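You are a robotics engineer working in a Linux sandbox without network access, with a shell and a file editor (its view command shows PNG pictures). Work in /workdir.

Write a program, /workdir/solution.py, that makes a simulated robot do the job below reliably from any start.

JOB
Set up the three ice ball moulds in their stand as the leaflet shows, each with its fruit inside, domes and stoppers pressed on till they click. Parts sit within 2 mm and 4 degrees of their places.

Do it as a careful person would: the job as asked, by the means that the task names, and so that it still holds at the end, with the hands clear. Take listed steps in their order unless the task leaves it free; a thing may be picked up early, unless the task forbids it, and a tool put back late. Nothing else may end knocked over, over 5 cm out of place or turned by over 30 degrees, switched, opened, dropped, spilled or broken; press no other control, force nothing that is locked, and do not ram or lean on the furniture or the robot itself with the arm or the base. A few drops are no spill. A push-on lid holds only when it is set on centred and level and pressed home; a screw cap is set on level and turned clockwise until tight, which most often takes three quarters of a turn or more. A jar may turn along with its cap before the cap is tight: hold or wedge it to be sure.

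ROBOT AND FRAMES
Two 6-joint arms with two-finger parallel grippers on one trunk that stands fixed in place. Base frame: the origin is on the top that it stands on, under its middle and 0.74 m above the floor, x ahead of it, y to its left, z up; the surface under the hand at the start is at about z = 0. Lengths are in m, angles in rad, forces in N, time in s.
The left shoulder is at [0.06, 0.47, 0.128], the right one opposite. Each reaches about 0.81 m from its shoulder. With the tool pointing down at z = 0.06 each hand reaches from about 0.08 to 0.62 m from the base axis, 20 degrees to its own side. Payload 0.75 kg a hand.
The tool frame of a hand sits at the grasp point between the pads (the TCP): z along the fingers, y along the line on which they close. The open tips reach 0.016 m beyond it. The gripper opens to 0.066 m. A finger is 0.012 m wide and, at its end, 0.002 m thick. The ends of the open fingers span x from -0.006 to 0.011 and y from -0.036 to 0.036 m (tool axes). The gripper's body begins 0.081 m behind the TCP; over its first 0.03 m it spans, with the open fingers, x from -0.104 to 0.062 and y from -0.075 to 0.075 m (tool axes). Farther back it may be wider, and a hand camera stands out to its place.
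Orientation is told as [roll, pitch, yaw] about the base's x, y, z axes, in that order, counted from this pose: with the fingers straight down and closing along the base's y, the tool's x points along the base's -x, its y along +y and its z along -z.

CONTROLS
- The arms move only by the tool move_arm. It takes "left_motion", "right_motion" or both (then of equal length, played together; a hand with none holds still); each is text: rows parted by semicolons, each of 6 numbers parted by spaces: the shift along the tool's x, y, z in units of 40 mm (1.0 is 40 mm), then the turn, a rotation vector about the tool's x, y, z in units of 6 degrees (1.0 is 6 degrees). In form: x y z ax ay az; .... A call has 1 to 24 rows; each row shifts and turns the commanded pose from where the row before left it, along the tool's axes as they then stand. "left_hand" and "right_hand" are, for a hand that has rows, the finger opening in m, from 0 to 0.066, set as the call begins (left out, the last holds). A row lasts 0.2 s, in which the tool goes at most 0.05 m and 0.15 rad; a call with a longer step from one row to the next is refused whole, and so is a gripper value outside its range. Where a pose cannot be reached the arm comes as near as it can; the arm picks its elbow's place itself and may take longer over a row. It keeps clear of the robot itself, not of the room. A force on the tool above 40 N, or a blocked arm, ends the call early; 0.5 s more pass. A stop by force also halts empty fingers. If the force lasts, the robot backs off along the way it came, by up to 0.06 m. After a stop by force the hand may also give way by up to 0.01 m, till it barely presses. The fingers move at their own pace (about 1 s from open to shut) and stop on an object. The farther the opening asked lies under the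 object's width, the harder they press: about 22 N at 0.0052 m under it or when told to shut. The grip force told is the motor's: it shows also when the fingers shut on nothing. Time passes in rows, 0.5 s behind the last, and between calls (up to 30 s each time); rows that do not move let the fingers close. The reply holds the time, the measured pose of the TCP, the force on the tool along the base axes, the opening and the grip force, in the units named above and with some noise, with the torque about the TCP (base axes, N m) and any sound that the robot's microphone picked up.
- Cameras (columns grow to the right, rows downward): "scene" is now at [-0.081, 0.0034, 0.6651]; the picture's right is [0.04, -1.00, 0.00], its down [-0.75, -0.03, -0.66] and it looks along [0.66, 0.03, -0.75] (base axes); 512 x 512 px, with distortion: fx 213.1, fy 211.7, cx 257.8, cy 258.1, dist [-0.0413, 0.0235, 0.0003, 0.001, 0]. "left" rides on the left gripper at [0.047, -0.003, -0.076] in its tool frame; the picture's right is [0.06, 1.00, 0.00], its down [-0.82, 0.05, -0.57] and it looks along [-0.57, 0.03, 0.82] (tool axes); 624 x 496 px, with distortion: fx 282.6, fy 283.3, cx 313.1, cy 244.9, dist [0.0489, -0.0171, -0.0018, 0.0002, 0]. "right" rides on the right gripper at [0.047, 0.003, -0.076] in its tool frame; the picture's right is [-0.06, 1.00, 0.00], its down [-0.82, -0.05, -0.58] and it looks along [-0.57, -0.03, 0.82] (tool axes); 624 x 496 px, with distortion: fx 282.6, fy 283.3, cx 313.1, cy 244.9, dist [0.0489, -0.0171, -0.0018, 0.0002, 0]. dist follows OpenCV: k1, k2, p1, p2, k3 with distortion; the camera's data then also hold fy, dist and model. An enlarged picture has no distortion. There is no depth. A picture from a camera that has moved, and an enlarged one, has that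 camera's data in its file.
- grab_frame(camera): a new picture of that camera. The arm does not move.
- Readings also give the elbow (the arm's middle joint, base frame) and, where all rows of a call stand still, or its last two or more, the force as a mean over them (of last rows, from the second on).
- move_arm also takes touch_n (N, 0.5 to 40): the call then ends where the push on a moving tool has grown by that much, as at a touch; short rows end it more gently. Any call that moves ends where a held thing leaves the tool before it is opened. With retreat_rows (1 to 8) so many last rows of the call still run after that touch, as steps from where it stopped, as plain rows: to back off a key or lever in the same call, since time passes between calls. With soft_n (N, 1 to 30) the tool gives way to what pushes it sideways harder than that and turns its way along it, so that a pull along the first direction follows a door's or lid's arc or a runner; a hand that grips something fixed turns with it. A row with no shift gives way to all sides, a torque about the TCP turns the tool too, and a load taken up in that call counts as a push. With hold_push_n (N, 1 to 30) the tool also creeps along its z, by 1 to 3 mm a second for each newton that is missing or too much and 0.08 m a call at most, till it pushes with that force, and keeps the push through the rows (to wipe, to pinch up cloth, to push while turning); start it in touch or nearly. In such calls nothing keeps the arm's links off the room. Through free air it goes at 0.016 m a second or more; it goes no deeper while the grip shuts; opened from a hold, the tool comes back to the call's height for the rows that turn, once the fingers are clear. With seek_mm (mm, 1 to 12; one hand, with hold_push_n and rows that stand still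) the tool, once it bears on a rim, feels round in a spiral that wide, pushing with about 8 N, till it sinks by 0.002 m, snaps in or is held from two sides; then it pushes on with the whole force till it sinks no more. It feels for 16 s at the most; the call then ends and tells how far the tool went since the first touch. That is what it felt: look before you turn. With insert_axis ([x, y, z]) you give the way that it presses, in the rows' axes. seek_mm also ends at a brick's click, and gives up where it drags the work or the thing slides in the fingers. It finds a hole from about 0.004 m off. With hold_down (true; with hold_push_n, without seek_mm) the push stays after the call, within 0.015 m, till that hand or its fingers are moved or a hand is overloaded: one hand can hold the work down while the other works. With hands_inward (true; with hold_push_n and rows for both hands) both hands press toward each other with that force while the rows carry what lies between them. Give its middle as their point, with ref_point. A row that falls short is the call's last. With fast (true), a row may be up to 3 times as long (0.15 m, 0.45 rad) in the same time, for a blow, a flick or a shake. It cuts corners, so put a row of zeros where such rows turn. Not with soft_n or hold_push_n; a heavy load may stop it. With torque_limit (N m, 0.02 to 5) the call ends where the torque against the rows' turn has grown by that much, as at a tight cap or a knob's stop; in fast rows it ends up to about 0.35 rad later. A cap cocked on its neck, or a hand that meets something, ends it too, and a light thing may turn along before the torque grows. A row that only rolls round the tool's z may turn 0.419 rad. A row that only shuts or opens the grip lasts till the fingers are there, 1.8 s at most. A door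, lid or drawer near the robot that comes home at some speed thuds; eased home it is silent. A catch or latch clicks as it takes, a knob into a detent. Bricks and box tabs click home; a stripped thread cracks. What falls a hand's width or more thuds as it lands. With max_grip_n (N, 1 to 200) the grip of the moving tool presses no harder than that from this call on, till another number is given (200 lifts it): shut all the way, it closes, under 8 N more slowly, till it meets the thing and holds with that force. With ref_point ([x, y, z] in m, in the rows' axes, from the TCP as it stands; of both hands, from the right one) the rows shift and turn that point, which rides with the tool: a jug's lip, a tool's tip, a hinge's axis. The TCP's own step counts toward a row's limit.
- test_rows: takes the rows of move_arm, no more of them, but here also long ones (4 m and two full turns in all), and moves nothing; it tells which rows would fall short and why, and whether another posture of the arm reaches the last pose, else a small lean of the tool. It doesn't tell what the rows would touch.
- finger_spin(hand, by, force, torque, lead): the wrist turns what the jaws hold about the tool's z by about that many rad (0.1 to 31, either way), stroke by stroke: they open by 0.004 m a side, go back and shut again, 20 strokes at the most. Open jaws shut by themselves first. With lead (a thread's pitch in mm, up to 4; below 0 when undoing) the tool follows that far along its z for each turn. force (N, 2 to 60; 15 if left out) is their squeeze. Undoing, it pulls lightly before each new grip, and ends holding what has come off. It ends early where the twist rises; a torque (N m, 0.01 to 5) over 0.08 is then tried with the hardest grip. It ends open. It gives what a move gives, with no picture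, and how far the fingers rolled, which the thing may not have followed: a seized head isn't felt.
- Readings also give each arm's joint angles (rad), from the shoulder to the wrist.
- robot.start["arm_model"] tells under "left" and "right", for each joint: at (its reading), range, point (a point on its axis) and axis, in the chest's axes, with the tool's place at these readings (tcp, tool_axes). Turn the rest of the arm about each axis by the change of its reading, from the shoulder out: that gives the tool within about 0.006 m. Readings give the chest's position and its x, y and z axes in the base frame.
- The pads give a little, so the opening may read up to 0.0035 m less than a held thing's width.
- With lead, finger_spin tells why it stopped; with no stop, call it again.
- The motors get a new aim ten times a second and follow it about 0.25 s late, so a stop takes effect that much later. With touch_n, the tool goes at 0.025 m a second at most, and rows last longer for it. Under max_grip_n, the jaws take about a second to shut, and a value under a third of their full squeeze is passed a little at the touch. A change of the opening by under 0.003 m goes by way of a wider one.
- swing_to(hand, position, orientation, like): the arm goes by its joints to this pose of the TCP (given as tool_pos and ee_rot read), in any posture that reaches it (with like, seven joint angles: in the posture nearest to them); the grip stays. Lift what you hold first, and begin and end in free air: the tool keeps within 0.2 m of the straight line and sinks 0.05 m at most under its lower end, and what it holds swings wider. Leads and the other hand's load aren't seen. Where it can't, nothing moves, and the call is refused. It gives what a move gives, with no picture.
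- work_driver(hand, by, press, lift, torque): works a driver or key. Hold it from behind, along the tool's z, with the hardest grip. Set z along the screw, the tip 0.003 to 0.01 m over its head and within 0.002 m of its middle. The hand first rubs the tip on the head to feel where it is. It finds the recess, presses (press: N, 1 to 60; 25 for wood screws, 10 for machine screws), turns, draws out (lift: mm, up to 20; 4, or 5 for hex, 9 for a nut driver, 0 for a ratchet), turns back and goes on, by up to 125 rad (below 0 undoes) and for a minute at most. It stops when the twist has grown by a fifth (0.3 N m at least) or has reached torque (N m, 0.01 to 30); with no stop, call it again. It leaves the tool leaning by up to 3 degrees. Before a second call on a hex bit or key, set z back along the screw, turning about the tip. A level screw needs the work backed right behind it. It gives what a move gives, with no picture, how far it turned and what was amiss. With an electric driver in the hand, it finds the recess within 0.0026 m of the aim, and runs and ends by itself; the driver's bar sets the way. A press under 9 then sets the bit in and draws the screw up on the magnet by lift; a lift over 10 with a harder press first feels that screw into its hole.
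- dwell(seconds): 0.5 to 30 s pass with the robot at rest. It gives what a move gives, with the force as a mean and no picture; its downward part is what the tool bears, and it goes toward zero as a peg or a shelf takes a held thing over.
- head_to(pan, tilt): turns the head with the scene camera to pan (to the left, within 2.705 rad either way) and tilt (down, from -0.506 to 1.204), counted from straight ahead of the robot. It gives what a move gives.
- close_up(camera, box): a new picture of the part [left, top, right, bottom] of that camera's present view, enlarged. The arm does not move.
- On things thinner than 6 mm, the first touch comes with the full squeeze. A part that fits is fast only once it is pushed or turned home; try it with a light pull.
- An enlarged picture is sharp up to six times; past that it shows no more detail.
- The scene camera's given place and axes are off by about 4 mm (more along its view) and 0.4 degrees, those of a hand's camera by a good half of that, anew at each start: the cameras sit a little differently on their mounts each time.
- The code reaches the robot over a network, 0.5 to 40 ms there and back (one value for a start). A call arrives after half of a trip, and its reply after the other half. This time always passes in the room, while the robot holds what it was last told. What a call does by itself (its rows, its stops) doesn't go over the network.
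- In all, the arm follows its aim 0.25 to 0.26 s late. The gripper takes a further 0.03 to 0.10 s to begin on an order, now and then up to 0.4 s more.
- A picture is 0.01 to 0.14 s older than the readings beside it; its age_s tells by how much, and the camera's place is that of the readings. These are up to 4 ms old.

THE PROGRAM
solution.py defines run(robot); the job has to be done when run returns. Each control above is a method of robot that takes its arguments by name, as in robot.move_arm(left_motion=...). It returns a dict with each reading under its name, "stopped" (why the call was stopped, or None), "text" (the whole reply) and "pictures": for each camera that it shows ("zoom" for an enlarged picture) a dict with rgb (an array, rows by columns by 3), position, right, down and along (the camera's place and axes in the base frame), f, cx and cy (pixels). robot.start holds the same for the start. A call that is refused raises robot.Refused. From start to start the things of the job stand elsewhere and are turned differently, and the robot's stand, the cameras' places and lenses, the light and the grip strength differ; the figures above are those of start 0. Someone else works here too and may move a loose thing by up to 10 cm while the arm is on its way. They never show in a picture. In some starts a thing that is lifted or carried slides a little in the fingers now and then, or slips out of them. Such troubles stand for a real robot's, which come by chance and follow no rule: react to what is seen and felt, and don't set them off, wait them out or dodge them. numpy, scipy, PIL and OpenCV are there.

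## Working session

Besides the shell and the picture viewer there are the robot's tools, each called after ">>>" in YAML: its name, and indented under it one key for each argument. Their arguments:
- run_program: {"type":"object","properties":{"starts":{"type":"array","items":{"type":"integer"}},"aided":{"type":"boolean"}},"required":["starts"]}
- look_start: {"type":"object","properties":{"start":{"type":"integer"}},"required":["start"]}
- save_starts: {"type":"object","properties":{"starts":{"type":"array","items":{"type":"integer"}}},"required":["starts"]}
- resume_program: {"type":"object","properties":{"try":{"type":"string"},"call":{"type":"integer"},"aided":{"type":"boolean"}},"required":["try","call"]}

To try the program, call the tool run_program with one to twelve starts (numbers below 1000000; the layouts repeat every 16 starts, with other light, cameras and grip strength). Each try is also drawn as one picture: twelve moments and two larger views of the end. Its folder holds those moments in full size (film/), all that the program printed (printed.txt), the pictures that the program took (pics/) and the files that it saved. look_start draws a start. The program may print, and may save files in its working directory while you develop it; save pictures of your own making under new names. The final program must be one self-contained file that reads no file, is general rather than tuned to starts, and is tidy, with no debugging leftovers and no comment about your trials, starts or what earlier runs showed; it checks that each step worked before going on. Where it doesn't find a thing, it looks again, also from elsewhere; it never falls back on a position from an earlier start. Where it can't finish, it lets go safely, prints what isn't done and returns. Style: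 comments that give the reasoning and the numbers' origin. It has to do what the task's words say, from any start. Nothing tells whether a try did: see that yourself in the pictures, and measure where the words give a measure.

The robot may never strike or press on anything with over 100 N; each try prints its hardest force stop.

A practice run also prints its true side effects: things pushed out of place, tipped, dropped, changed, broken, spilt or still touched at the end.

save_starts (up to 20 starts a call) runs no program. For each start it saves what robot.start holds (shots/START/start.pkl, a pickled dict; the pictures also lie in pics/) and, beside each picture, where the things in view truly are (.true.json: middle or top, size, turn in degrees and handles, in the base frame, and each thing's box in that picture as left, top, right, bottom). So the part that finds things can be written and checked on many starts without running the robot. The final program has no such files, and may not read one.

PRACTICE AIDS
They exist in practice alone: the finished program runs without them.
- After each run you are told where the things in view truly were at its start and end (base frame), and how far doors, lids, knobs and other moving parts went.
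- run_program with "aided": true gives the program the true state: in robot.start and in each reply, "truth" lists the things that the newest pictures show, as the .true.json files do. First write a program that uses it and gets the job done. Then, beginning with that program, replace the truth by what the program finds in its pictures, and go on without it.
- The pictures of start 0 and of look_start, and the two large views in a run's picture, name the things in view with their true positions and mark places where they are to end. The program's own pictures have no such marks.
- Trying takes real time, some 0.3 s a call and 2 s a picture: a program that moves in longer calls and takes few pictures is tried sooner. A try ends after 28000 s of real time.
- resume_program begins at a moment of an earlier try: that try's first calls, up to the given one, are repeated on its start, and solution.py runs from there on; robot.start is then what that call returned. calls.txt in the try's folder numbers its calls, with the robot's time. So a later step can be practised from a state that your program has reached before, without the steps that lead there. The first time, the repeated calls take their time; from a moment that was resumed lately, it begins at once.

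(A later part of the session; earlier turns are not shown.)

```bash
cd /workdir; cat dev/src/f_plan.py
```

```text
# ---------------------------------------------------------------- choosing how to hold a part

# height: where on the part's axis the pads meet it; bite: how far from the fingertips that is;
# width: of the part there; lean: how far the tool may lean off the part's axis when it is set in,
# and reach: when it is taken; play: how much wider the fingers are then. The heights keep the
# fingertips 2.5 mm or more above the socket's ring, the dome's shoulder and the dome's neck.
PLAY_AROUND = 14 * MM
Grip = collections.namedtuple("Grip", "height bite width lean reach play", defaults=[np.pi, PLAY_AROUND])
GRIPS = {"cup": Grip(27 * MM, 8 * MM, 57 * MM, 30 * DEG),
         "dome": Grip(35.5 * MM, 4.5 * MM, 22 * MM, 35 * DEG, 91 * DEG),
         "stopper": Grip(18 * MM, 4.5 * MM, 17.6 * MM, 50 * DEG)}
# These serve only to right a part that is upside down.
INVERTED_GRIPS = {"cup": Grip(12 * MM, 8 * MM, 57 * MM, -np.pi),
                  "dome": Grip(11.5 * MM, 6 * MM, 57 * MM, -np.pi),
                  "stopper": Grip(15 * MM, 3.5 * MM, 17.6 * MM, -np.pi)}
ENTRY = {"cup": 14 * MM, "fruit": 32 * MM, "dome": 7 * MM, "stopper": 8.8 * MM}      # how far each goes into its seat
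# A part let go at up to RIGHTING from upright falls onto its foot, one let go at TIPPED onto its
# side; both are 10 degrees or more short of where its weight would tip it the other way.
RIGHTING = {"cup": 45 * DEG, "fruit": 0, "dome": 50 * DEG, "stopper": 0}
TIPPED = 120 * DEG
ON_SIDE = {"cup": 90 * DEG, "fruit": 0, "dome": 125 * DEG, "stopper": 90 * DEG}
SPINS = np.array([pose_of(rotation=turn(UP * angle)) for angle in np.arange(0, 360, 15) * DEG])
MOST_TILT = 56 * DEG                      # of the tool; beyond it the gripper's body comes down on the table
LEANS = np.arange(-180, 180, 10) * DEG
HOVER = 60 * MM                           # from this far back the hand's camera sees a part whole
RELAY_COST = 5                            # of setting a part down on the way, against strain and crowding
MOST_COST = 25                            # a plan that costs more would touch something


def grip_for(part, pose):
    """How to take the part. After a snag, every other try is with the fingers barely open."""
    tight = part.snags % 2
    if part.kind == "fruit":
        grip = Grip(part.shape.radius, 2.5 * MM if tight else 5 * MM, part.shape.height, 20 * DEG)
    else:
        grip = (INVERTED_GRIPS if pose[2, 2] < -0.2 else GRIPS)[part.kind]
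    return grip._replace(play=EASE) if tight else grip


def take_width(part):
    return min(FULL_OPEN, part.grip.width + part.grip.play)


def open_width(part):
    return min(FULL_OPEN, part.grip.width + PLAY_AROUND)


def holding(part, lean):
    """The tool's pose in the part's frame: closing across its axis, and leaning about that line."""
    rotation = turn([0, lean, 0]) @ TOOL_DOWN
    return pose_of(UP * part.grip.height - rotation @ (TIPS - UP * part.grip.bite), rotation)


def backed(pose, distance):
    return shifted(pose, -distance * pose[:3, 2])


def squared(part):
    """The part's pose, turned about its own axis so that its y is level."""
    axis = UP if part.kind == "fruit" else part.pose[:3, 2]
    if part.kind == "stopper":            # it rests only upright, on its head or flat on its side
        resting = UP * np.sign(axis[2]) if abs(axis[2]) > 0.7 else unit(axis * [1, 1, 0])
        axis = resting if angle_between(axis, resting) < 12 * DEG else axis
    level = unit(np.cross(UP, axis)) if abs(axis[2]) < np.cos(DEG) else unit(np.cross(axis, [1, 0, 0]))
    rotation = np.column_stack([np.cross(level, axis), level, axis])
    return pose_of(part.middle - rotation @ part.shape.middle, rotation)


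def spun(hand, frame, hold, relief, opening):
    """The tool poses, as (cost, pose), that hold a part at `frame`; it is round, so there are many."""
    points = hand_outline(opening)
    room = 1 * MM + 0.07 * (0.016 - points[:, 2])        # pose errors grow with the distance from the tips
    options = []
    poses = frame @ SPINS @ hold
    for pose in poses[poses[:, 2, 2] < -np.cos(MOST_TILT)]:
        cost = hand.strain(hand.joints_for(pose)) + 0.5 * hand.strain(hand.joints_for(backed(pose, HOVER)))
        if cost < np.inf and not hand.was_refused(pose):
            placed = apply(pose, points)
            gaps = np.min([relief.clearance(placed), off_mast(placed), placed[:, 2]], axis=0) - room
            crowding = 0.08 * np.square(ramp(gaps, 10 * MM, 0)).sum() + 2 * max(0, -gaps.min() / MM)
            options.append((cost + crowding + (angle_between(pose[:3, 2], -UP) / (35 * DEG)) ** 2, pose))
    return options


def cheapest(options):
    return min((option[0] for option in options), default=np.inf)


def seat_options(bench, relief, hand, part, hold):
    """The ways for this hand to set the part in, held thus."""
    lean = angle_between(hold[:3, 2], -UP)
    if lean > part.grip.lean + 6 * DEG:
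        return []
    frame = bench.stand @ bench.seat(part)
    # With a fruit the fingers go into the cup, so the hand is checked as it passes the rim.
    above = UP * ENTRY["fruit"] * (part.kind == "fruit")
    return [(cost + 0.5 * (lean / part.grip.lean) ** 2, shifted(pose, -above), hand)
            for cost, pose in spun(hand, shifted(frame, above), hold, relief, open_width(part))]


def onward_costs(bench, relief, hand, part):
    """For each lean of a grasp, the cost of getting the part home: at once, or setting it down on the way."""
    costs = {lean: cheapest(seat_options(bench, relief, hand, part, holding(part, lean))) for lean in LEANS}
    if part.kind == "fruit":              # it has no axis, so how it is taken does not bind how it is set in
        costs = dict.fromkeys(LEANS, min(costs.values()))
    for lean in LEANS:
        # With a small lean it can be stood upright, with a larger one laid on its side; from
        # straight above its foot it can only be moved to where there is more room.
        tilts = [max(0, abs(lean) - RIGHTING[part.kind]), max(0, abs(lean) - TIPPED), 0]
        costs[lean] = min([costs[lean]] + [(k + 1) * RELAY_COST + (tilt / (35 * DEG)) ** 2
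                                           for k, tilt in enumerate(tilts) if tilt < (51, 45, 1)[k] * DEG])
    return {lean: cost for lean, cost in costs.items() if abs(lean) <= part.grip.reach}


def grasp_options(hand, part, frame, relief, onward, budget=MOST_COST):
    """The ways for this hand to take the part at `frame`, with the cost of getting it home from there."""
    return [(cost + onward[lean], pose, hand) for lean in onward if onward[lean] < budget
            for cost, pose in spun(hand, frame, holding(part, lean), relief, take_width(part))]


def pick_options(bench, hand, part):
    relief, part.grip = bench.relief(without=part), grip_for(part, part.pose)
    return grasp_options(hand, part, squared(part), relief, onward_costs(bench, relief, hand, part))


def holds_of(hand):
    """The tool's pose in the held part's frame; a fruit has no axis, and allows any."""
    part = hand.held
    if part.kind != "fruit":
        return [inverse(hand.grasp)]
    centre = apply(hand.grasp, part.shape.middle)
    rotations = [holding(part, lean)[:3, :3] for lean in np.arange(-20, 21, 10) * DEG]
    return [pose_of(part.shape.middle - rotation @ centre, rotation) for rotation in rotations]


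def free_spots(bench, relief, part):
    """Ten places on the table, some way apart, with room around them and not far from the stand."""
    spots = np.array([[x, y, 0] for x in np.arange(0.1, 0.48, 0.02) for y in np.arange(-0.24, 0.34, 0.02)])
    room = np.minimum(np.minimum(relief.clearance(spots), off_mast(spots)) - part.shape.radius, 0.045)
    merit = room / 0.01 - np.linalg.norm(spots - bench.stand[:3, 3], axis=1) / 0.15
    chosen = []
    for spot in spots[np.argsort(-merit)][np.sort(-merit) < 0]:
        if len(chosen) < 10 and all(np.linalg.norm(spot - other) > 0.055 for other in chosen):
            chosen.append(spot)
    return chosen


def resting(part, spot, tilt, azimuth):
    """The part's pose with its middle over the spot, tilted thus and touching the table."""
    rotation = turn(UP * azimuth) @ turn([0, tilt, 0])
    pose = pose_of(spot - rotation @ part.shape.middle, rotation)
    return shifted(pose, -UP * lowest(part.shape, pose))


def relay_options(bench, relief, hand, hands):
    """The ways to set the held part down on a free spot, with the cost of getting it home from there."""
    part, holds, onward = hand.held, holds_of(hand), {}
    righting, on_side = RIGHTING[part.kind], ON_SIDE[part.kind]
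    # The tilt at which it is let go, that at which it then rests, and a cost for the fall or the delay.
    stances = {(0, 0, 0)}
    if angle_between(holds[0][:3, 2], -UP) > 35 * DEG:
        stances |= {(tilt, 0, tilt) for tilt in (righting / 2, righting)}
        stances |= {(on_side, on_side, 0), (TIPPED, on_side, 0.5), (np.pi, np.pi, RELAY_COST)}
    options = []
    for (tilt, rest, extra), spot in itertools.product(sorted(stances), free_spots(bench, relief, part)):
        for azimuth in np.arange(0, 360, 30) * DEG if 0 < tilt < np.pi else [0]:
            ways = [way for hold in holds
                    for way in spun(hand, resting(part, spot, tilt, azimuth), hold, relief, open_width(part))]
            budget = min(cheapest(options) + 2, MOST_COST) - cheapest(ways) - extra
            if budget > 0:
                after, frame = copy.copy(part), resting(part, spot, rest, azimuth)
                after.grip = grip_for(part, frame)
                if after.grip not in onward:
                    onward[after.grip] = {other: onward_costs(bench, relief, other, after) for other in hands}
                then = min(cheapest(grasp_options(other, after, frame, relief, costs, budget))
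                           for other, costs in onward[after.grip].items())
                # A spot that has been tried has not served.
                then += sum(np.linalg.norm((spot - tried[:3, 3])[:2]) < 0.04 for tried in part.grasps)
                options += [(cost + extra + then, pose, hand) for cost, pose in ways]
    return options


def way_over(hand, corners, relief, opening):
    """Poses up, by the joints past the corners, and down to the last; None if there is no such way.

    A load is carried as low as the things allow, so that it has not far to fall.
    """
    ends, points = (hand.pose, corners[-1]), hand.outline(max(opening, hand.opening))
    room, stride = (0.018, 0.02) if hand.held else (0.028, 0.04)
    line = [hand.joints]
    for last in map(hand.joints_for, corners):
        distance = gap_between(hand.pose_at(line[-1]), hand.pose_at(last))[0]
        count = max(1.2 * distance / stride, np.abs(last - line[-1]).max() / 0.12)
        line += list(np.linspace(line[-1], last, int(count) + 2)[1:])
    steps = np.abs(np.subtract.outer(*[np.arange(len(line))] * 2))
    slope = 0.014 if hand.held else 0                    # for each step; an empty hand flies level
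    heights = np.maximum(min(end[2, 3] for end in ends) * (not hand.held),
                         np.max([ends[k][2, 3] - 0.014 * steps[k] for k in (0, -1)], axis=0))
    for _ in range(6):
        way = [hand.pose_at(hand.at_height(joints, height)) for joints, height in zip(line, heights)]
        placed = np.stack([apply(pose, points) for pose in way])
        lacking = (np.maximum(relief.highest_near(placed, room), BOARD_TOP) + room - placed[..., 2]).max(axis=1)
        if lacking.max() < 2 * MM:
            break
        # Each station is as high as its neighbours need too.
        needed = np.where(lacking > 0, heights + lacking - slope * np.maximum(steps - 1, 0), 0)
        heights = np.maximum(heights, needed.max(axis=1))
    # The ends may be close by the mast; the way between is not to come closer.
    by_mast = min(0.015, *(off_mast(apply(end, points)).min() - 0.005 for end in ends))
    if lacking.max() > 2 * MM or heights.max() > 0.36 or off_mast(placed).min() < by_mast:
        return None
    up, down = ([hand.pose_at(hand.at_height(line[k], level))
                 for level in np.arange(ends[k][2, 3], heights[k] - 0.02, 0.04)[1:]] for k in (0, -1))
    return up + way + down[::-1] + corners[-1:]


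def way_to(bench, hand, goal, opening):
    """The way to the goal, or None. A load goes along the stand's side, and not over other parts."""
    relief, here, routes = bench.relief(), hand.pose, [[]]      # each corner with the share of the turn made by then
    start, end = (apply(inverse(bench.stand), pose[:3, 3]) for pose in (here, goal))
    if hand.held:
        lane = PLATE_HALF[0] + hand.held.shape.radius + 0.022
        corner_y = np.clip(start[1], -PLATE_HALF[1] - 0.02, PLATE_HALF[1] + 0.02)
        for x in (-lane, lane):
            routes += [[([x, end[1], start[2]], 1)], [([x, corner_y, start[2]], 0.5), ([x, end[1], start[2]], 1)],
                       [([x, start[1], start[2]], 0.3), ([x, end[1], start[2]], 1)]]
    # Where nothing else serves, the hand goes and turns midway between the mast and the leaflet.
    detours = [[(apply(inverse(bench.stand), [x, *pose[1:3, 3]]), share) for share, pose in enumerate((here, goal))]
               for x in (0.26, 0.31)]
    # Or it is drawn in toward its shoulder to get round the mast.
    inward = np.array([0, np.sign(hand.shoulder[1]) * 0.09, 0])
    detours += [[(apply(inverse(bench.stand), pose[:3, 3] + inward), share)] for share, pose in enumerate((here, goal))]
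    ways = []
    for route in routes + detours:
        if ways and route is detours[0]:
            break
        turned = [hand.pose_at(hand.joints + share * (hand.joints_for(goal) - hand.joints)) for _, share in route]
        corners = [pose_of(apply(bench.stand, spot), pose[:3, :3]) for (spot, _), pose in zip(route, turned)]
        if all(hand.strain(hand.joints_for(corner)) < 4 for corner in corners):
            poses = way_over(hand, corners + [goal], relief, opening)
            if poses:
                places = np.array([pose[:3, 3] for pose in poses])
                over_things = relief.highest_near(places, hand.held.shape.radius if hand.held else 0) > 21 * MM
                ways.append(((places[:, 2] / 0.06 + 4 * over_things).sum(), poses))
    return min(ways, key=lambda way: way[0], default=(0, None))[1]


def viewpoints(hand, relief, point, distance):
    """Tool poses, as (cost, pose, hand), from which the hand's camera looks down at the point."""
    holds = [backed(pose_of(rotation=turn([0, lean * DEG, 0]) @ TOOL_DOWN), distance) for lean in (0, -15, 15, 30)]
    return [(cost, pose, hand) for hold in holds for cost, pose in spun(hand, pose_of(point), hold, relief, FULL_OPEN)]


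def clear_backdrop(bench, hand):
    """A pose nearby in which the held part has neither its mould nor its label behind it.

    None where that is so already, or where there is no such pose.
    """
    part, relief = hand.held, bench.relief()
    alike = apply(bench.stand, [SOCKETS[part.colour] + 35 * MM * UP, label_middle(part.colour)])
    shifts = [0.02 * UP + distance * out for distance in (0.03, 0.06, 0.09) for out in circle(8)]
    for count, shift in enumerate([np.zeros(3)] + shifts):
        pose = shifted(hand.pose, shift)
        eye, middle = (pose @ hand.mount)[:3, 3], apply(pose @ hand.grasp, part.shape.middle)
        if all(angle_between(middle - eye, spot - eye) > 0.14 + size / np.linalg.norm(spot - eye)
               for spot, size in zip(alike, (0.036, 0.028))):
            points = apply(pose, hand.outline(hand.opening))
            if count == 0:
                return None
            room = min(relief.clearance(points).min(), off_mast(points).min())
            if room > 0.012 and hand.strain(hand.joints_for(pose)) < 4:
                return pose
    return None
```

```bash
cd /workdir; sed -n 140,620p dev/src/g_job.py
```

```text
                show(view, [(part.pose, part.edges(apply(inverse(part.pose), view.eye)))])  #DBG
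        if not found:
            part.pose, part.lost_at = None, expected
            part.missed_at.append(expected)
            part.grasps.append(hand.pose)
            raise Trouble(f"the {part.name} is not where it was seen")

    # -- taking it

    def hover_over(self, part):
        """Bring the best placed hand over the part; returns it and its pose for the grasp."""
        looking = None
        for _ in range(6):
            options = []
            for hand in self.hands:
                for cost, pose, _ in pick_options(self.bench, hand, part):
                    if looking:           # changing hand or posture has to be worth it
                        cost += 0.5 * gap_between(pose, hand.pose)[1] if hand is looking else 1.5
                    cost += sum(gap_between(pose, tried)[1] < 25 * DEG for tried in part.grasps)
                    options.append((cost, pose, hand))
            if not looking and cheapest(options) > AWKWARD:
                # Before going to such lengths, make sure from above how it lies.
                looking = self.look_at(part.middle, HOVER + part.shape.height / 2, (part.grasps or [None])[-1])
                if looking:
                    self.spot(looking, part)
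                    continue
            choice = self.first_allowed(options)
            if choice is None:
                part.snags += 1
                raise Trouble(f"no hand gets at the {part.name}")
            cost, pose, hand = choice
            dbg(' plan', hand.side, cost, 'tilt', angle_between(pose[:3, 2], -UP) / DEG, 'lean', angle_between(pose[:3, 2], -squared(part)[:3, 2]) / DEG, hand.joints_for(pose))  #DBG
            shift, angle = gap_between(hand.pose, backed(pose, HOVER))
            if hand is looking and shift < 0.025 and angle < 18 * DEG:
                part.grasps.append(pose)
                return hand, pose
            self.go(hand, backed(pose, HOVER), FULL_OPEN)
            self.spot(hand, part)
            looking = hand
        raise Trouble(f"the {part.name} looks different from each side")

    def pick(self, part):
        """Close a hand on the part; returns that hand."""
        hand, pose = self.hover_over(part)
        point = UP * part.grip.height
        # Line up with the fingertips just short of the part, and check once more where it lies.
        short = TIPS[2] - np.vstack(part.shape.placed(inverse(pose) @ part.pose))[:, 2].min() + 6 * MM
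        for _ in range(5):
            hand.settle(backed(pose, short), pose[:3, 2], opening=take_width(part))
            if self.bench.is_on_seat(part):       # there it merges with its mould from so near
                break
            view, before = hand.look(NEAR_VIEW), squared(part)
            part.pose, _ = refine(view, before, part.edges, point, [0.003, 0.003, 0.001] + [3 * DEG] * 3, narrowing(12))
            show(view, [(part.pose, part.edges(apply(inverse(part.pose), view.eye)))])  #DBG
            outline = part.borne_out(self.bench.conceal(view, part), part.pose)[0]
            if outline.sum() < 0.4 * len(outline) + 3:
                part.pose, part.lost_at = None, part.middle
                raise Trouble(f"the {part.name} has moved")
            pose = shifted(pose, apply(part.pose, point) - apply(before, point))
            miss = apply(inverse(hand.pose), backed(pose, short)[:3, 3])
            dbg('  near', outline.mean(), (apply(part.pose, point) - apply(before, point)) / MM, 'miss', miss / MM)  #DBG
            # Along the line on which they close, the pads will centre it. A miss in depth means
            # that a joint has stuck, and will jump on the way down.
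            if (np.abs(miss) < [1.7 * MM, min(2.6 * MM, part.grip.play / 3), 3.5 * MM]).all():
                break
        # Whatever happens from here on, the part has to be looked for again.
        lying, part.pose, part.lost_at = squared(part), None, part.middle
        stopped = hand.slide(pose, touch_n=12)
        dbg('  down', stopped, apply(inverse(hand.pose), pose[:3, 3]) / MM, hand.force)  #DBG
        if stopped:
            part.snags += 1
            raise Trouble(f"the fingers met something at the {part.name}")
        hand.grip(0, max_grip_n=8 if part.kind == "fruit" else 200)
        dbg('  width', hand.opening / MM, part.grip.width / MM)  #DBG
        if not -4.5 * MM < hand.opening - part.grip.width < 1.5 * MM:
            part.snags += 1
            hand.grip(take_width(part))
            raise Trouble(f"the fingers did not close on the {part.name}")
        # The pads have centred it between them.
        grasp = inverse(hand.pose) @ lying
        rotation = turn_onto(grasp[:3, 2], grasp[:3, 2] * [1, 0, 1]) @ grasp[:3, :3]
        hand.held, hand.grasp = part, pose_of(apply(grasp, point) * [1, 0, 1] - rotation @ point, rotation)
        return hand

    # -- setting it in

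    def let_go(self, hand, opening, way_out):
        hand.held.lost_at, hand.held = hand.pose[:3, 3], None
        hand.grip(opening)
        hand.follow([shifted(hand.pose, distance * way_out) for distance in (0.025, HOVER)], stride=0.02)

    def line_up(self, hand, pose, wary):
        """Hold the part just over its seat, true to the stand as the hand's camera sees it.

        Returns the tool's pose with the part home and the direction in; None if the grasp is in doubt.
        """
        bench, part = self.bench, hand.held
        entry, stand = ENTRY[part.kind], bench.stand
        for attempt in range(7):
            gap = 4 * MM if attempt else 16 * MM
            hand.settle(shifted(pose, stand[:3, 2] * (entry + gap)), -stand[:3, 2])
            view = hand.look()
            blends = part.kind == "stopper"
            if not hand.see_held(view, blends) and (wary and not attempt or not blends):
                return None
            stand, _, quality = fit_stand(view, stand, bench.mounted(), [0.003] * 3 + [0.012] * 3, 0.004)
            show(view, [(stand, stand_edges(apply(inverse(stand), view.eye), bench.mounted()))], same=True)  #DBG
            if quality < 0.35:
                raise Trouble("the stand is not where it was seen")
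            seat, now = stand @ bench.seat(part), hand.pose @ hand.grasp
            if part.kind == "fruit":
                foot = apply(now, part.shape.middle) - UP * part.shape.radius
                tilt, home = 0, shifted(now, seat[:3, 3] - foot)
            else:
                foot, tilt = now[:3, 3], angle_between(now[:3, 2], seat[:3, 2])
                home = pose_of(seat[:3, 3], turn_onto(now[:3, 2], seat[:3, 2]) @ now[:3, :3])
            pose, miss = home @ inverse(hand.grasp), apply(inverse(seat), foot)
            dbg('  line', quality, (apply(stand, SOCKETS[part.colour]) - apply(bench.stand, SOCKETS[part.colour])) / MM, turn_vector(stand[:3, :3] @ bench.stand[:3, :3].T) / DEG, 'miss', (miss - UP * (entry + gap)) / MM, tilt / DEG)  #DBG
            # The chamfers take up 2.3 mm (stopper) to 3.5 mm (dome); the way in adds about one.
            leeway = (0.8 if part.kind == "stopper" else 1.2) + 0.15 * attempt
            if attempt and np.linalg.norm(miss[:2]) < leeway * MM and tilt < 2 * DEG:
                return pose, -stand[:3, 2]
        raise Trouble(f"the {part.name} does not come true over its seat")

    def press(self, hand, pose, way_in):
        """Push the held part in until a cup has arrived or the others click; returns whether so."""
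        part, clicks = hand.held, hand.clicks

        def height():
            return (pose - hand.pose)[:3, 3] @ way_in

        def is_home():
            # A cup that is caught on its socket's rim stands 11 mm high or more.
            return hand.clicks > clicks or part.kind == "cup" and height() < 5.5 * MM

        try:
            # The arm is soft: each millimetre that it is held up adds about a newton.
            for aim in np.arange(ENTRY[part.kind] - 3 * MM, -6.5 * MM, -4 * MM):
                stopped = hand.slide(shifted(pose, -way_in * aim), stride=0.003)
                dbg('   press', aim / MM, stopped, (hand.pose - pose)[:3, 3] / MM, hand.force, is_home())  #DBG
                arrived = hand.clicks > clicks or part.kind == "cup" and height() < 1.5 * MM
                if stopped or arrived or height() > aim + 4 * MM:
                    break
            # Silicone clings to a chamfer, and more force would only rock the part in the pads.
            for force in (10, 16):
                if not is_home():
                    hand.seek(way_in, force)
                    dbg('   seek', force, (hand.pose - pose)[:3, 3] / MM, hand.force, is_home(), self.robot.log[-1][2]['stopped'])  #DBG
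        finally:
            part.clicked = hand.clicks > clicks
        return is_home()

    def check_hold(self, hand, jolted):
        """Measure how the part sits in the fingers; a stopper has to be seen against another colour."""
        if hand.held.kind == "stopper":
            pose = clear_backdrop(self.bench, hand)
            if pose is not None:
                self.go(hand, pose)
        if not hand.see_held(hand.look(), jolted=jolted):
            raise Trouble(f"the {hand.held.name} cannot be made out in the hand")

    def set_in(self, hand, pose, wary):
        """One go at setting the held part in; returns whether it has gone in and been let go."""
        part = hand.held
        self.go(hand, shifted(pose, UP * (ENTRY[part.kind] + 22 * MM)))
        lined_up = self.line_up(hand, pose, wary)
        if lined_up is None:
            return False
        pose, way_in = lined_up
        if part.kind == "fruit":
            # The fingers fit into the cup until the fruit is 12 mm over the bowl's bottom.
            hand.slide(shifted(pose, -way_in * 12 * MM))
            self.let_go(hand, part.grip.width + EASE, -way_in)
            hand.grip(FULL_OPEN)
        elif self.press(hand, pose, way_in):
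            self.let_go(hand, open_width(part), -hand.pose[:3, 2])
        else:
            hand.slide(shifted(pose, -way_in * (ENTRY[part.kind] + 16 * MM)))
        return hand.held is None

    def set_down(self, hand):
        """Set the held part down on a free spot, from where the next grasp can take it home."""
        part = hand.held
        choice = self.first_allowed(relay_options(self.bench, self.bench.relief(), hand, self.hands))
        dbg(' relay', choice and (choice[0], choice[1][:3, 3]))  #DBG
        if choice is None:
            raise Trouble(f"there is nowhere to set the {part.name} down")
        lying = choice[1] @ hand.grasp
        self.go(hand, shifted(choice[1], 0.025 * UP))
        hand.see_held(hand.look())
        pose = lying @ inverse(hand.grasp)
        hand.settle(shifted(pose, 0.01 * UP), -UP)
        hand.slide(shifted(pose, -2 * MM * UP), stride=0.003)
        dbg('  set down', (hand.pose - pose)[:3, 3] / MM, hand.force)  #DBG
        self.let_go(hand, open_width(part), -hand.pose[:3, 2])

    def deliver(self, hand):
        """Take the held part to its seat, if this hand can; returns whether it is in place."""
        bench, part = self.bench, hand.held
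        hand.follow([shifted(hand.pose, 0.025 * UP)], stride=0.015)
        for attempt in range(3):
            self.check_hold(hand, jolted=attempt > 0)
            relief = bench.relief()
            options = [option for hold in holds_of(hand) for option in seat_options(bench, relief, hand, part, hold)]
            choice = self.first_allowed([option for option in options if option[0] < RELAY_COST + 1])
            dbg(' seat', cheapest(options), choice and hand.joints_for(choice[1]))  #DBG
            if choice is None:
                self.set_down(hand)
                return False
            if self.set_in(hand, choice[1], wary=attempt == 0):
                dbg(bench.inspect(hand.look(), part)) if part.clicked else 0  #DBG
                return part.clicked or bench.inspect(hand.look(), part) and bench.is_home(part)
        if part.kind in JOINED:
            bench.doubt(bench.cup_of(part))
        raise Trouble(f"the {part.name} does not go in")

    def mount(self, part):
        """One attempt to get the part home, from wherever it is; returns whether it is there."""
        bench = self.bench
        if part.clicked:                  # in an attempt that was cut short afterwards
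            return True
        if bench.may_be_on_seat(part):
            self.look_in_seat(part)
        if part.pose is None and not self.search(part):
            raise Trouble(f"the {part.name} is nowhere to be seen")
        return part.kind in ("cup", "fruit") and bench.is_home(part) or self.deliver(self.pick(part))

    # -- the whole

    def clear_away(self):
        """Put down what is held, and park both hands."""
        for hand in self.hands:
            if hand.held:
                try:
                    self.set_down(hand)
                except self.setbacks:
                    if hand.held:         # lower it onto whatever lies beneath
                        relief, points = self.bench.relief(), apply(hand.pose, hand.outline(hand.opening))
                        drop = min(point[2] - relief.height_at(point) for point in points)
                        hand.slide(shifted(hand.pose, -UP * max(0, drop - 2 * MM)))
                        self.let_go(hand, open_width(hand.held), UP)
        for hand in self.hands:
            self.park(hand)

    def prepare(self):
        """Clear the view, look the table over, and calibrate the arms the first time."""
        self.clear_away()
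        self.bench.survey()
        for hand in self.hands:
            if not hand.calibrated:
                self.calibrate(hand)

    def do(self):
        """Work through the parts in the leaflet's order: cups, fruit, domes, stoppers."""
        bench, attempts = self.bench, collections.Counter()
        for hand in self.hands:
            hand.swing(hand.rest)
        while attempts[None] < ATTEMPTS:
            part = None
            try:
                self.prepare()
                part = next((part for part in bench.loose if bench.is_due(part) and attempts[part] < ATTEMPTS), None)
                if part is None:
                    return
                dbg('==', part.name)  #DBG
                if self.mount(part):
                    bench.count_in(part)
                    continue
            except self.setbacks as trouble:
                print(f"Looking again: {trouble}.")
                dbg('!!', trouble if isinstance(trouble, Trouble) else 'EXC ' + __import__('traceback').format_exc().replace('\n', '|')[-600:])  #DBG
            attempts[part] += 1


def run(robot):
    job = Job(robot)
    try:
        job.do()
    finally:
        try:
            job.clear_away()
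        except job.setbacks as trouble:
            print(f"The hands are not parked: {trouble}.")
        missing = [part.name for part in job.bench.loose]
        print("Not in place: " + ", ".join(missing) + "." if missing else "All three moulds are set up.")
```

```bash
cd /workdir; cat dev/live.py; cat dev/harness.py | head -120; cat dev/pv.py
```

```text
import sys; sys.path.insert(0,'/workdir/dev')
import harness
def run(robot): harness.live(robot)
import pickle, numpy as np, cv2, glob, sys
def load(ns, upto='z'):
    for f in sorted(glob.glob('/workdir/dev/src/*.py')):
        if f.split('/')[-1][0]<=upto: exec(compile(open(f).read(),f,'exec'),ns)
class Logged:
    def __init__(s,robot):
        s._r=robot; s.start=robot.start; s.Refused=robot.Refused; s.tag=None; s.log=[]; s._add('start',{},robot.start)
    def _add(s,name,k,r):
        r=dict(r); r['pictures']={c:{**p,'rgb':cv2.imencode('.png',np.asarray(p['rgb']))[1]} for c,p in r.get('pictures',{}).items()}
        s.log.append((name,k,r,s.tag))
    def __getattr__(s,name):
        def f(**k):
            r=getattr(s._r,name)(**k); s._add(name,k,r); return r
        return f
    def save(s):
        for i in range(0,len(s.log),100): pickle.dump(s.log[i:i+100],open(f'log{i//100:02d}.pkl','wb'))
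def readlog(run):
    L=[l for f in sorted(glob.glob((f'/workdir/runs/{run}' if '/' not in run else run)+'/log*.pkl')) for l in pickle.load(open(f,'rb'))]
    for l in L:
        for p in l[2]['pictures'].values(): p['png']=p.pop('rgb')
    return L
def picture(l,key=None):
    p=l[2]['pictures']; p=dict(p[key] if key else list(p.values())[0]); p['rgb']=cv2.imdecode(p['png'],1); return p
import os,traceback,time
class Dev:
    """debug hooks shared by live runs and replays"""
    def __init__(s,ns,out='.'):
        s.ns=ns; s.n=0; s.out=out; s.im=None; s.robot=None; s.f=open(out+'/dbg.txt','w'); os.makedirs(out+'/dbg',exist_ok=True); ns['dbg']=s.dbg; ns['show']=s.show
    def dbg(s,*a):
        def f(x):
            if isinstance(x,np.ndarray): return '['+' '.join(f'{v:.1f}' if abs(x).max()>3.2 else f'{v:.2f}' for v in x.ravel())+']'
            if isinstance(x,(float,np.floating)): return f'{x:.2f}'
            if isinstance(x,(list,tuple)): return '('+', '.join(map(f,x))+')'
            return str(x)
        print(len(s.robot.log)-1,*map(f,a),file=s.f,flush=True)
    def show(s,view,items,same=False):
        if not same: s.im=cv2.resize(np.clip(view.rgb,0,255).astype(np.uint8)[...,::-1],None,fx=1.5,fy=1.5)
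        for pose,groups in items:
            for e in groups:
                for p in view.project(s.ns['apply'](pose,e.points)):
                    if (p>0).all() and (p<view.size-1).all() and not view.hidden[int(p[1]),int(p[0])]:
                        cv2.circle(s.im,tuple(int(v) for v in np.round(((p+.5)*1.5-.5)*8)),9,(0,255,0) if same else (0,255,255),-1,cv2.LINE_AA,3)
        cv2.imwrite(f'{s.out}/dbg/{len(s.robot.log)-1:03d}.jpg',s.im)
FUZZ='''
_rng=np.random.default_rng(SEED); _todo={}; _play=Arm.play
def _fuzzy(self,poses,opening=None,**o):
    p=getattr(self,'held',None)
    if p is None or o or opening is not None: return _play(self,poses,opening,**o)
    if p.name not in _todo: _todo[p.name]=int(_rng.integers(4,62)) if _rng.random()<SHARE else 10**6
    n=_todo[p.name]; _todo[p.name]-=len(poses)
    if not 0<=n<len(poses): return _play(self,poses)
    if n: _play(self,poses[:n])
    dbg('FUZZ',p.name,self.pose[:3,3]/MM)
    _play(self,(poses[n:]+[poses[-1]]*3)[:3],self.opening+0.007); _play(self,[self.command],0.0)
    self.command,self.exact,self.lead,self.ways=self.reading,False,np.zeros(6),None
    return 'the held thing left the tool'
Arm.play=_fuzzy
'''
def live(robot,fuzz=None,share=1.0):
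    ns={}; load(ns); d=Dev(ns); d.robot=r=Logged(robot); extra=''
    if fuzz is not None:
        extra=FUZZ.replace('SEED',str(fuzz+int(abs(robot.start['left_tool_pos'][0])*1e4))).replace('SHARE',str(share)); exec(extra,ns)
    open('src.txt','w').write(source()+extra)
    try: ns['run'](r)
    except Exception: traceback.print_exc(limit=-3,file=sys.stdout)
    finally: r.save()
class Replay:
    class Refused(Exception): pass
    def __init__(s,L):
        s.L=L; s.log=[]; s.start=s._next('start')
    def _next(s,name):
        l=s.L[len(s.log)]; assert l[0]==name,(len(s.log),l[0],name); s.log.append(l); r=dict(l[2]); r['pictures']={c:picture(l,c) for c in l[2]['pictures']}; return r
    def __getattr__(s,name): return lambda **k:s._next(name)

import types
def source(): return ''.join(open(f).read() for f in sorted(glob.glob('/workdir/dev/src/*.py')))
def module(text=None):
    m=types.ModuleType('sol'); sys.modules['sol']=m
    if text is None: load(m.__dict__)
    else: exec(compile(text,'src.txt','exec'),m.__dict__)
    return m.__dict__
class Enough(BaseException): pass
def snapshots(run,calls,hook=None):
    """replay a run with its own source; pickle the job as it stands just before each call+1"""
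    ns=module(open(f'/workdir/runs/{run}/src.txt').read()); ns['dbg']=ns['show']=lambda *a,**k:None
    r=Replay(readlog(run)); job=ns['Job'](r); nxt=r._next; os.makedirs('/workdir/dev/snap',exist_ok=True)
    def step(name):
        n=len(r.log)-1
        if n in calls:
            f=sys._getframe(); loc={}
            while f:
                if f.f_code.co_filename=='src.txt': loc.setdefault(f.f_code.co_name,{k:v for k,v in f.f_locals.items() if isinstance(v,(np.ndarray,float,int,ns['Part'],ns['Hand']))})
                f=f.f_back
            p=pickle.Pickler(open(f'/workdir/dev/snap/{run}_{n}.pkl','wb')); p.persistent_id=lambda o:'robot' if o is r else None; p.dump((job,loc))
            if n==max(calls): raise Enough
        return nxt(name)
    r._next=step
    if hook: hook(ns,job,r)
    try: job.do()
    except Enough: pass
def restore(run,call,robot,out='.'):
    sys.modules["__main__"].Replay=Replay
    ns=module(); d=Dev(ns,out); d.robot=robot
    u=pickle.Unpickler(open(f'/workdir/dev/snap/{run}_{call}.pkl','rb')); u.persistent_load=lambda i:robot
    job,loc=u.load(); [p.__dict__.setdefault("snags",0) for p in job.bench.parts]; job.setbacks=(ns["Trouble"],robot.Refused,ValueError,cv2.error); return ns,job,loc
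def resume(robot,run,call,fn):
    r=Logged(robot); ns,job,loc=restore(run,call,r)
    try: fn(ns,job,loc,r)
    except Exception: traceback.print_exc(limit=-3,file=sys.stdout)
    finally: r.save()
if __name__=='__main__': snapshots(sys.argv[1],[int(a) for a in sys.argv[2:]])
# show the pictures taken at calls of a run: pv.py RUN NCOLS call...
import harness,sys,cv2,numpy as np,glob,pickle
run,cols=sys.argv[1],int(sys.argv[2]); ims=[]; cache={}
for c in map(int,sys.argv[3:]):
    for j in range(c,c+8):
        if j//100 not in cache: cache={j//100:pickle.load(open(f'/workdir/runs/{run}/log{j//100:02d}.pkl','rb'))}
        l=cache[j//100][j%100]
        if l[2]['pictures']: break
    im=cv2.imdecode(list(l[2]['pictures'].values())[0]['rgb'],1)[...,::-1]
    w=1320//cols; h=int(w*0.8); k=min(w/im.shape[1],h/im.shape[0]); im=cv2.resize(im,None,fx=k,fy=k,interpolation=cv2.INTER_AREA)
    o=np.zeros((h,w,3),np.uint8); o[:im.shape[0],:im.shape[1]]=im[:h,:w]
    cv2.putText(o,str(j),(3,16),0,0.55,(0,0,0),3); cv2.putText(o,str(j),(3,16),0,0.55,(255,255,255),1); ims.append(o)
while len(ims)%cols: ims.append(0*ims[0])
cv2.imwrite('/workdir/view/p.png',np.vstack([np.hstack(ims[i:i+cols]) for i in range(0,len(ims),cols)]))
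```

```bash
cd /workdir; cat > dev/pp.py <<'E'
# montage of a run's own pictures: pp.py RUN NCOLS first last
import sys,glob,cv2,numpy as np
run,cols,a,b=sys.argv[1],int(sys.argv[2]),int(sys.argv[3]),int(sys.argv[4]); ims=[]
for f in sorted(glob.glob(f'/workdir/runs/{run}/pics/*.png')):
    n=f.split('/')[-1]
    if a<=int(n.split('_')[0])<=b:
        im=cv2.imread(f); w=1320//cols; h=int(w*0.8); k=min(w/im.shape[1],h/im.shape[0]); im=cv2.resize(im,None,fx=k,fy=k,interpolation=cv2.INTER_AREA)
        o=np.zeros((h,w,3),np.uint8); o[:im.shape[0],:im.shape[1]]=im[:h,:w]
        cv2.putText(o,n[:-4],(3,16),0,0.55,(0,0,0),3); cv2.putText(o,n[:-4],(3,16),0,0.55,(255,255,255),1); ims.append(o)
while len(ims)%cols: ims.append(0*ims[0])
cv2.imwrite('/workdir/view/p.png',np.vstack([np.hstack(ims[i:i+cols]) for i in range(0,len(ims),cols)]))
E
python3 dev/pp.py 038_start409 4 408 450; for k in 01 02 03 04 05 06 07 08 09 10 11 12; do :; done; ls runs/038_start409/film
```

```text
00_0s.png
01_31s.png
02_57s.png
03_90s.png
04_117s.png
05_145s.png
06_184s.png
07_237s.png
08_294s.png
09_385s.png
10_474s.png
11_581s.png
```

View /workdir/view/p.png

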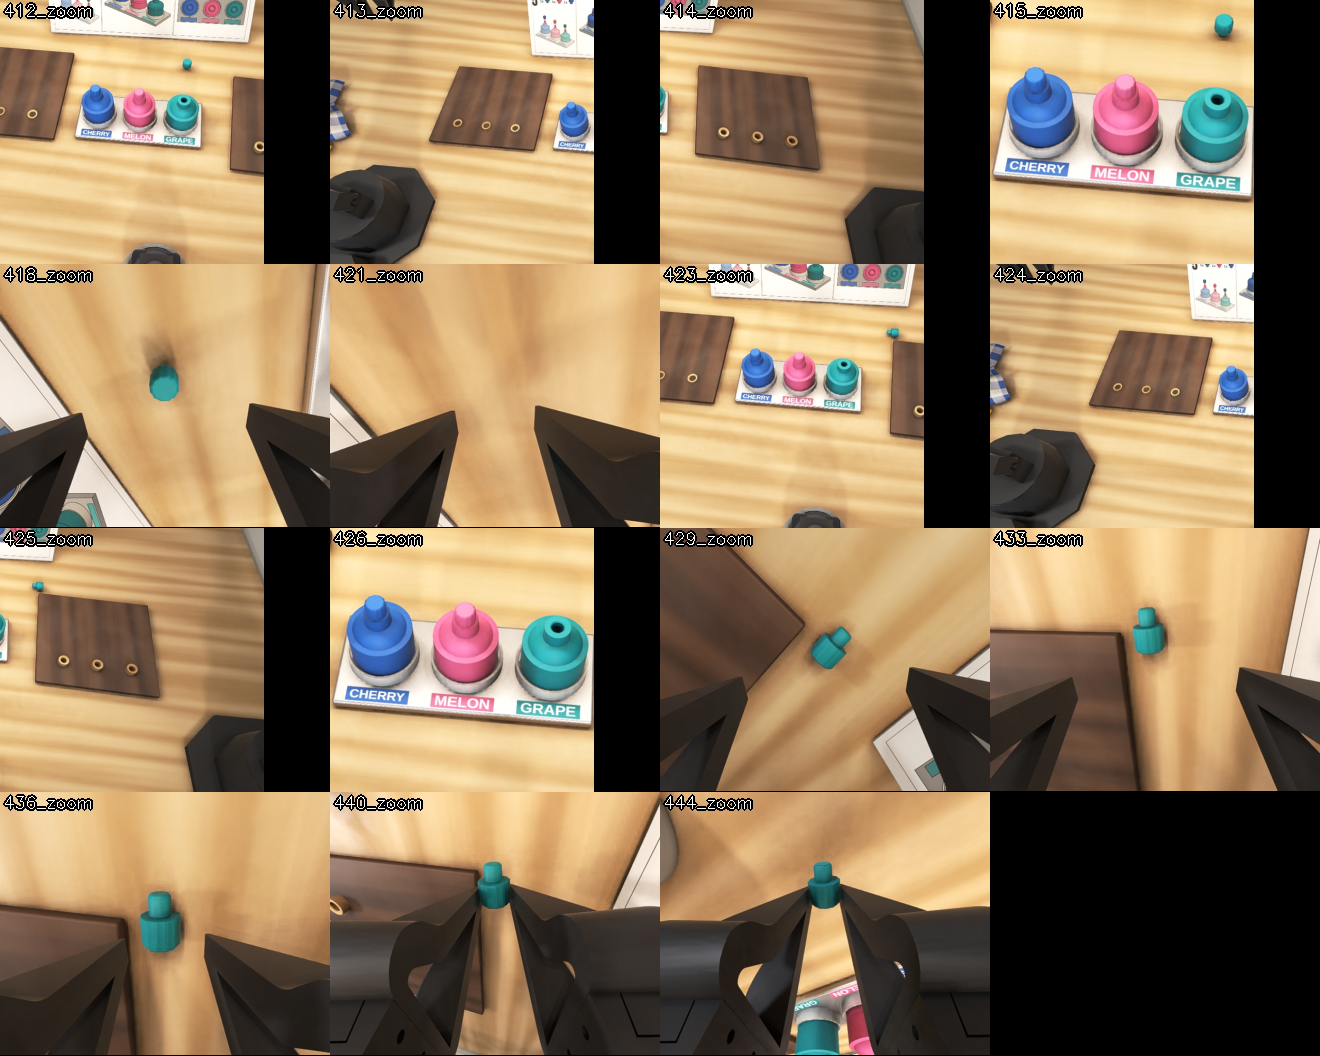

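```bash
cd /workdir; cp dev/live.py solution.py; cat dev/src/c_arm.py
```

```text
# ---------------------------------------------------------------- the arms

ROW_SHIFT, ROW_TURN = 0.04, 6 * DEG       # the units of a row of move_arm
FULL_OPEN = 0.066
WALL_Y = -0.595                           # the room's wall, just beyond the right shoulder
# Joint friction and sag, from commands against readings: how far a command has to lead a joint
# whose angle rises, or one whose angle falls (rad).
LEAD_RISING = np.array([1, -3, -3, 3, 3, 3]) * 1e-3
LEAD_FALLING = np.array([-6, -34, -15, -2, -3, -7]) * 1e-3
PLAY = np.array([12, 10, 12, 16, 16, 12]) * 1e-3     # a step back by this much crosses a gear's play


class Arm:
    """One arm with its gripper.

    Joints are waist, shoulder, elbow, forearm roll, wrist pitch and wrist roll. Poses given to
    the moves are true poses. `offsets` (true joint angles minus read ones) and `shift`, both learnt
    from pictures of the stand, turn them into readings, and `lead` turns those into commands.
    """

    def __init__(self, robot, side):
        self.robot, self.side = robot, side
        model = robot.start["arm_model"][side]
        chest = np.array(robot.start["chest position"])
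        points = np.array(model["point"]) + chest
        sense = np.sign(model["axis"][0][2])
        self.senses = np.array([sense, 1, 1, sense, 1, sense])
        self.limits = np.sort(np.delete(model["range"], 2, axis=0) * self.senses[:, None], axis=1)
        self.shoulder, elbow, wrist = points[1], points[3], points[5]
        self.upper_arm = np.linalg.norm(elbow - self.shoulder)
        self.forearm = np.linalg.norm(wrist - elbow)
        self.hand = np.linalg.norm(model["tcp"] + chest - wrist)
        # The upper arm is cranked: the elbow lies this angle ahead of the shoulder's reading.
        reach = (elbow - self.shoulder) @ heading(sense * model["at"][0])
        self.crank = np.arctan2(reach, elbow[2] - self.shoulder[2]) - model["at"][1]
        self.offsets, self.shift, self.lead = np.zeros(6), np.zeros(3), np.zeros(6)
        self.ways = None                  # the joints' directions in the last settling
        self.clicks, self.refused = 0, []
        self.note(robot.start)
        # Rows count from the commanded pose, which is known exactly only from a swing to a stop.
        self.command, self.exact = self.reading, False

    def note(self, reply):
        self.joints = np.delete(reply[self.side + "_joint angles"], 2) * self.senses
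        self.opening = reply[self.side + "_gripper_width"]
        self.force = np.array(reply[self.side + "_ft_force"])
        rotation = Rotation.from_euler("xyz", reply[self.side + "_ee_rot"]).as_matrix()
        self.reading = pose_of(reply[self.side + "_tool_pos"], rotation @ TOOL_DOWN)
        self.clicks += any(sound in str(reply.get("heard")) for sound in ("snap", "click"))

    # -- kinematics

    def forward(self, joints):
        across = np.array([0.0, 1.0, 0.0])
        waist = turn(UP * joints[0])
        elbow = self.shoulder + waist @ turn(across * (joints[1] + self.crank))[:, 2] * self.upper_arm
        forearm = waist @ turn(across * (joints[1] + joints[2]))
        tool = forearm @ turn(UP * joints[3]) @ turn(across * joints[4]) @ turn(UP * joints[5])
        return pose_of(elbow + forearm[:, 2] * self.forearm + tool[:, 2] * self.hand, tool)

    def solve(self, pose):
        """Joint angles for a pose, elbow up; a pose out of reach gives the stretched arm."""
        wrist = pose[:3, 3] - pose[:3, 2] * self.hand - self.shoulder
        cosine = np.clip((wrist @ wrist - self.upper_arm ** 2 - self.forearm ** 2)
                         / (2 * self.upper_arm * self.forearm), -1, 1)
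        bend = np.arccos(cosine)
        waist = np.arctan2(wrist[1], wrist[0])
        lean = (np.arctan2(np.hypot(wrist[0], wrist[1]), wrist[2])
                - np.arctan2(self.forearm * np.sin(bend), self.upper_arm + self.forearm * cosine))
        rest = (turn(UP * waist) @ turn([0, lean + bend, 0])).T @ pose[:3, :3]
        return np.array([waist, lean - self.crank, bend + self.crank, np.arctan2(rest[1, 2], rest[0, 2]),
                         np.arccos(np.clip(rest[2, 2], -1, 1)), np.arctan2(rest[2, 1], -rest[2, 0])])

    def strain(self, joints):
        """0 for an easy posture, growing toward awkward ones, infinite for those not to be taken."""
        # The back of the upper arm swings out behind the shoulder when the hand comes near.
        back = 0.3 * np.sin(joints[1]) - 0.02 * np.cos(joints[1])
        back_y = self.shoulder[1] + back * np.sin(joints[0]) - 0.03 * abs(np.cos(joints[0]))
        bend = joints[2] - self.crank
        margins = np.r_[joints - self.limits[:, 0], self.limits[:, 1] - joints]
        # Seen from above, the forearm has to stay clear of the scene camera's mast at the origin.
        reach = self.upper_arm * np.sin(joints[1] + self.crank) + self.forearm * np.sin(joints[1] + joints[2])
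        out = heading(joints[0])
        by_mast = np.linalg.norm((self.shoulder + out * np.clip(-self.shoulder @ out, 0, reach))[:2])
        if (back_y < WALL_Y or by_mast < 0.085 or margins.min() < 0.13 or bend < 0.4 or joints[4] < 0.3
                or abs(joints[3]) > 1.5):
            return np.inf
        # A nearly straight elbow or wrist follows its command badly.
        return (4 * max(0, 0.9 - bend) ** 2 + 4 * max(0, 0.7 - joints[4]) ** 2
                + 10 * max(0, 0.3 - margins.min()) + 0.3 * joints[3] ** 2 + 0.02 * joints[5] ** 2)

    def pose_at(self, joints):
        return shifted(self.forward(joints + self.offsets), self.shift)

    def joints_for(self, pose):
        return self.solve(shifted(pose, -self.shift)) - self.offsets

    def at_height(self, joints, height):
        """The joints with the tool shifted to that height; at a joint's limit, it leans or falls short."""
        pose = self.pose_at(joints)
        lifted = joints + wrapped(self.joints_for(shifted(pose, UP * (height - pose[2, 3]))) - joints)
        least = np.maximum(self.limits[:, 0] + 0.08, [-np.inf, -np.inf, self.crank + 0.3, -np.inf, 0.2, -np.inf])
        return np.clip(lifted, least, self.limits[:, 1] - 0.08)

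    @property
    def pose(self):
        """Where the tool is believed to be."""
        return self.pose_at(self.joints)

    # -- moves

    def rows(self, poses):
        steps = [inverse(a) @ b for a, b in zip([self.command] + poses, poses)]
        rows = [np.r_[step[:3, 3] / ROW_SHIFT, turn_vector(step[:3, :3]) / ROW_TURN] for step in steps]
        return {self.side + "_motion": ";".join(" ".join(f"{value:.5f}" for value in row) for row in rows)}

    def play(self, poses, opening=None, **options):
        """Send the commanded poses as one row each; returns why the arm stopped, or None."""
        if opening is not None:
            options[self.side + "_hand"] = float(np.clip(opening, 0, FULL_OPEN))
        for first in range(0, len(poses), 24):
            batch = poses[first:first + 24]
            reply = self.robot.move_arm(**self.rows(batch), **options)
            self.note(reply)
            self.command = batch[-1]
            stopped = reply["stopped"] or "out of reach" in reply["text"] and "it is not where it was sent"
            if stopped or "hold_push_n" in options:
                self.command, self.exact, self.lead, self.ways = self.reading, False, np.zeros(6), None
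                return stopped or None
        return None

    def allows(self, poses):
        """Whether the controller, which also keeps the robot off itself, would go through these poses."""
        stations = [self.joints_for(pose) for pose in poses]
        lead_in = [self.at_height(joints, 0.22) for joints in np.linspace(self.joints, stations[0], 4)[1:]]
        reply = self.robot.test_rows(**self.rows([self.forward(joints) for joints in lead_in + stations]))
        return not reply.get(self.side + " hand would fall short")

    def was_refused(self, pose):
        near = [other for other in self.refused if np.linalg.norm((pose - other)[:3, 3]) < 0.012]
        return any(gap_between(pose, other)[1] < 18 * DEG for other in near)

    def poses_along(self, commands, stride):
        """Commanded poses that pass the given joint angles, within the limits of a row."""
        poses, joints = [], self.solve(self.command)
        for command in commands:
            fine = [self.forward(q) for q in np.linspace(joints, command, 5)]
            need = max(max(shift / stride, angle / 0.135) for shift, angle in map(gap_between, fine, fine[1:]))
            count = int(np.ceil(4 * need - 1e-3))
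            poses += [self.forward(q) for q in np.linspace(joints, command, count + 1)[1:]]
            joints = command
        return poses or [self.command]

    def swing(self, pose):
        """An absolute move in free air; after it the commanded pose is known again."""
        self.lead, self.ways = (LEAD_RISING + LEAD_FALLING) / 2, None
        joints = self.joints_for(pose) + self.lead
        command = self.forward(joints)
        angles = Rotation.from_matrix(command[:3, :3] @ TOOL_DOWN).as_euler("xyz")
        reply = self.robot.swing_to(hand=self.side, position=command[:3, 3].tolist(), orientation=angles.tolist(),
                                    like=np.insert(joints * self.senses, 2, 0).tolist())
        self.note(reply)
        self.command, self.exact = (self.reading, False) if reply["stopped"] else (command, True)

    def follow(self, poses, stride=0.045, **options):
        """Pass the poses by the joints, leading each joint by its friction."""
        commands, joints, self.ways = [], self.joints, None
        for goal in map(self.joints_for, poses):
            step = goal - joints
            lead = np.where(np.abs(step) < 3e-3, self.lead, np.where(step > 0, LEAD_RISING, LEAD_FALLING))
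            if np.abs(lead - self.lead).max() > 8e-3:
                commands.append(joints + lead)
            commands.append(goal + lead)
            joints, self.lead = goal, lead
        stopped = self.play(self.poses_along(commands, stride), **options)
        if stopped:
            raise Trouble(f"the {self.side} arm was stopped on its way: {stopped}")

    def settle(self, pose, way_in, **options):
        """Come to the pose with each joint last moving as it will on the way further in.

        Friction and gear play then stand the same after every such approach and all through the
        next move, so what a picture shows here can be corrected to about a millimetre.
        """
        goal = self.joints_for(pose)
        if self.ways is None:
            self.ways = np.where(self.joints_for(shifted(pose, 0.02 * way_in)) - goal > -2e-3, 1, -1)
            self.lead = np.where(self.ways > 0, LEAD_RISING, LEAD_FALLING)
        back = self.joints_for(shifted(pose, -0.008 * way_in)) - self.ways * PLAY
        commands = [back + self.lead - self.ways * (LEAD_RISING - LEAD_FALLING), back + self.lead]
        approach = [self.forward(goal + self.lead + share * (back - goal)) for share in (0.6, 0.3, 0.1, 0, 0, 0)]
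        stopped = self.play(self.poses_along(commands, 0.02) + approach, **options)
        if stopped:
            raise Trouble(f"the {self.side} arm was stopped near its goal: {stopped}")
        self.lead = self.solve(self.command) - self.joints

    def slide(self, pose, stride=0.005, **options):
        """A short straight move that keeps the present lead; returns why it stopped, or None."""
        goal = self.forward(self.joints_for(pose) + self.lead)
        shift, angle = gap_between(self.command, goal)
        count = max(1, int(np.ceil(max(shift / stride, angle / 0.06))))
        return self.play([blend(self.command, goal, (k + 1) / count) for k in range(count)], **options)

    def seek(self, way_in, force):
        """Feel round in a spiral until the held thing sinks in, and then push it home."""
        axis = (self.pose[:3, :3].T @ way_in).tolist()
        if not self.play([self.command] * 2, hold_push_n=force, seek_mm=4, insert_axis=axis):
            # A search that runs out leaves the commanded pose deep in the work; a stop resets it.
            self.slide(shifted(self.pose, 0.008 * way_in), stride=0.002, touch_n=1)

    def grip(self, opening, **options):
        self.play([self.command], opening, **options)
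```

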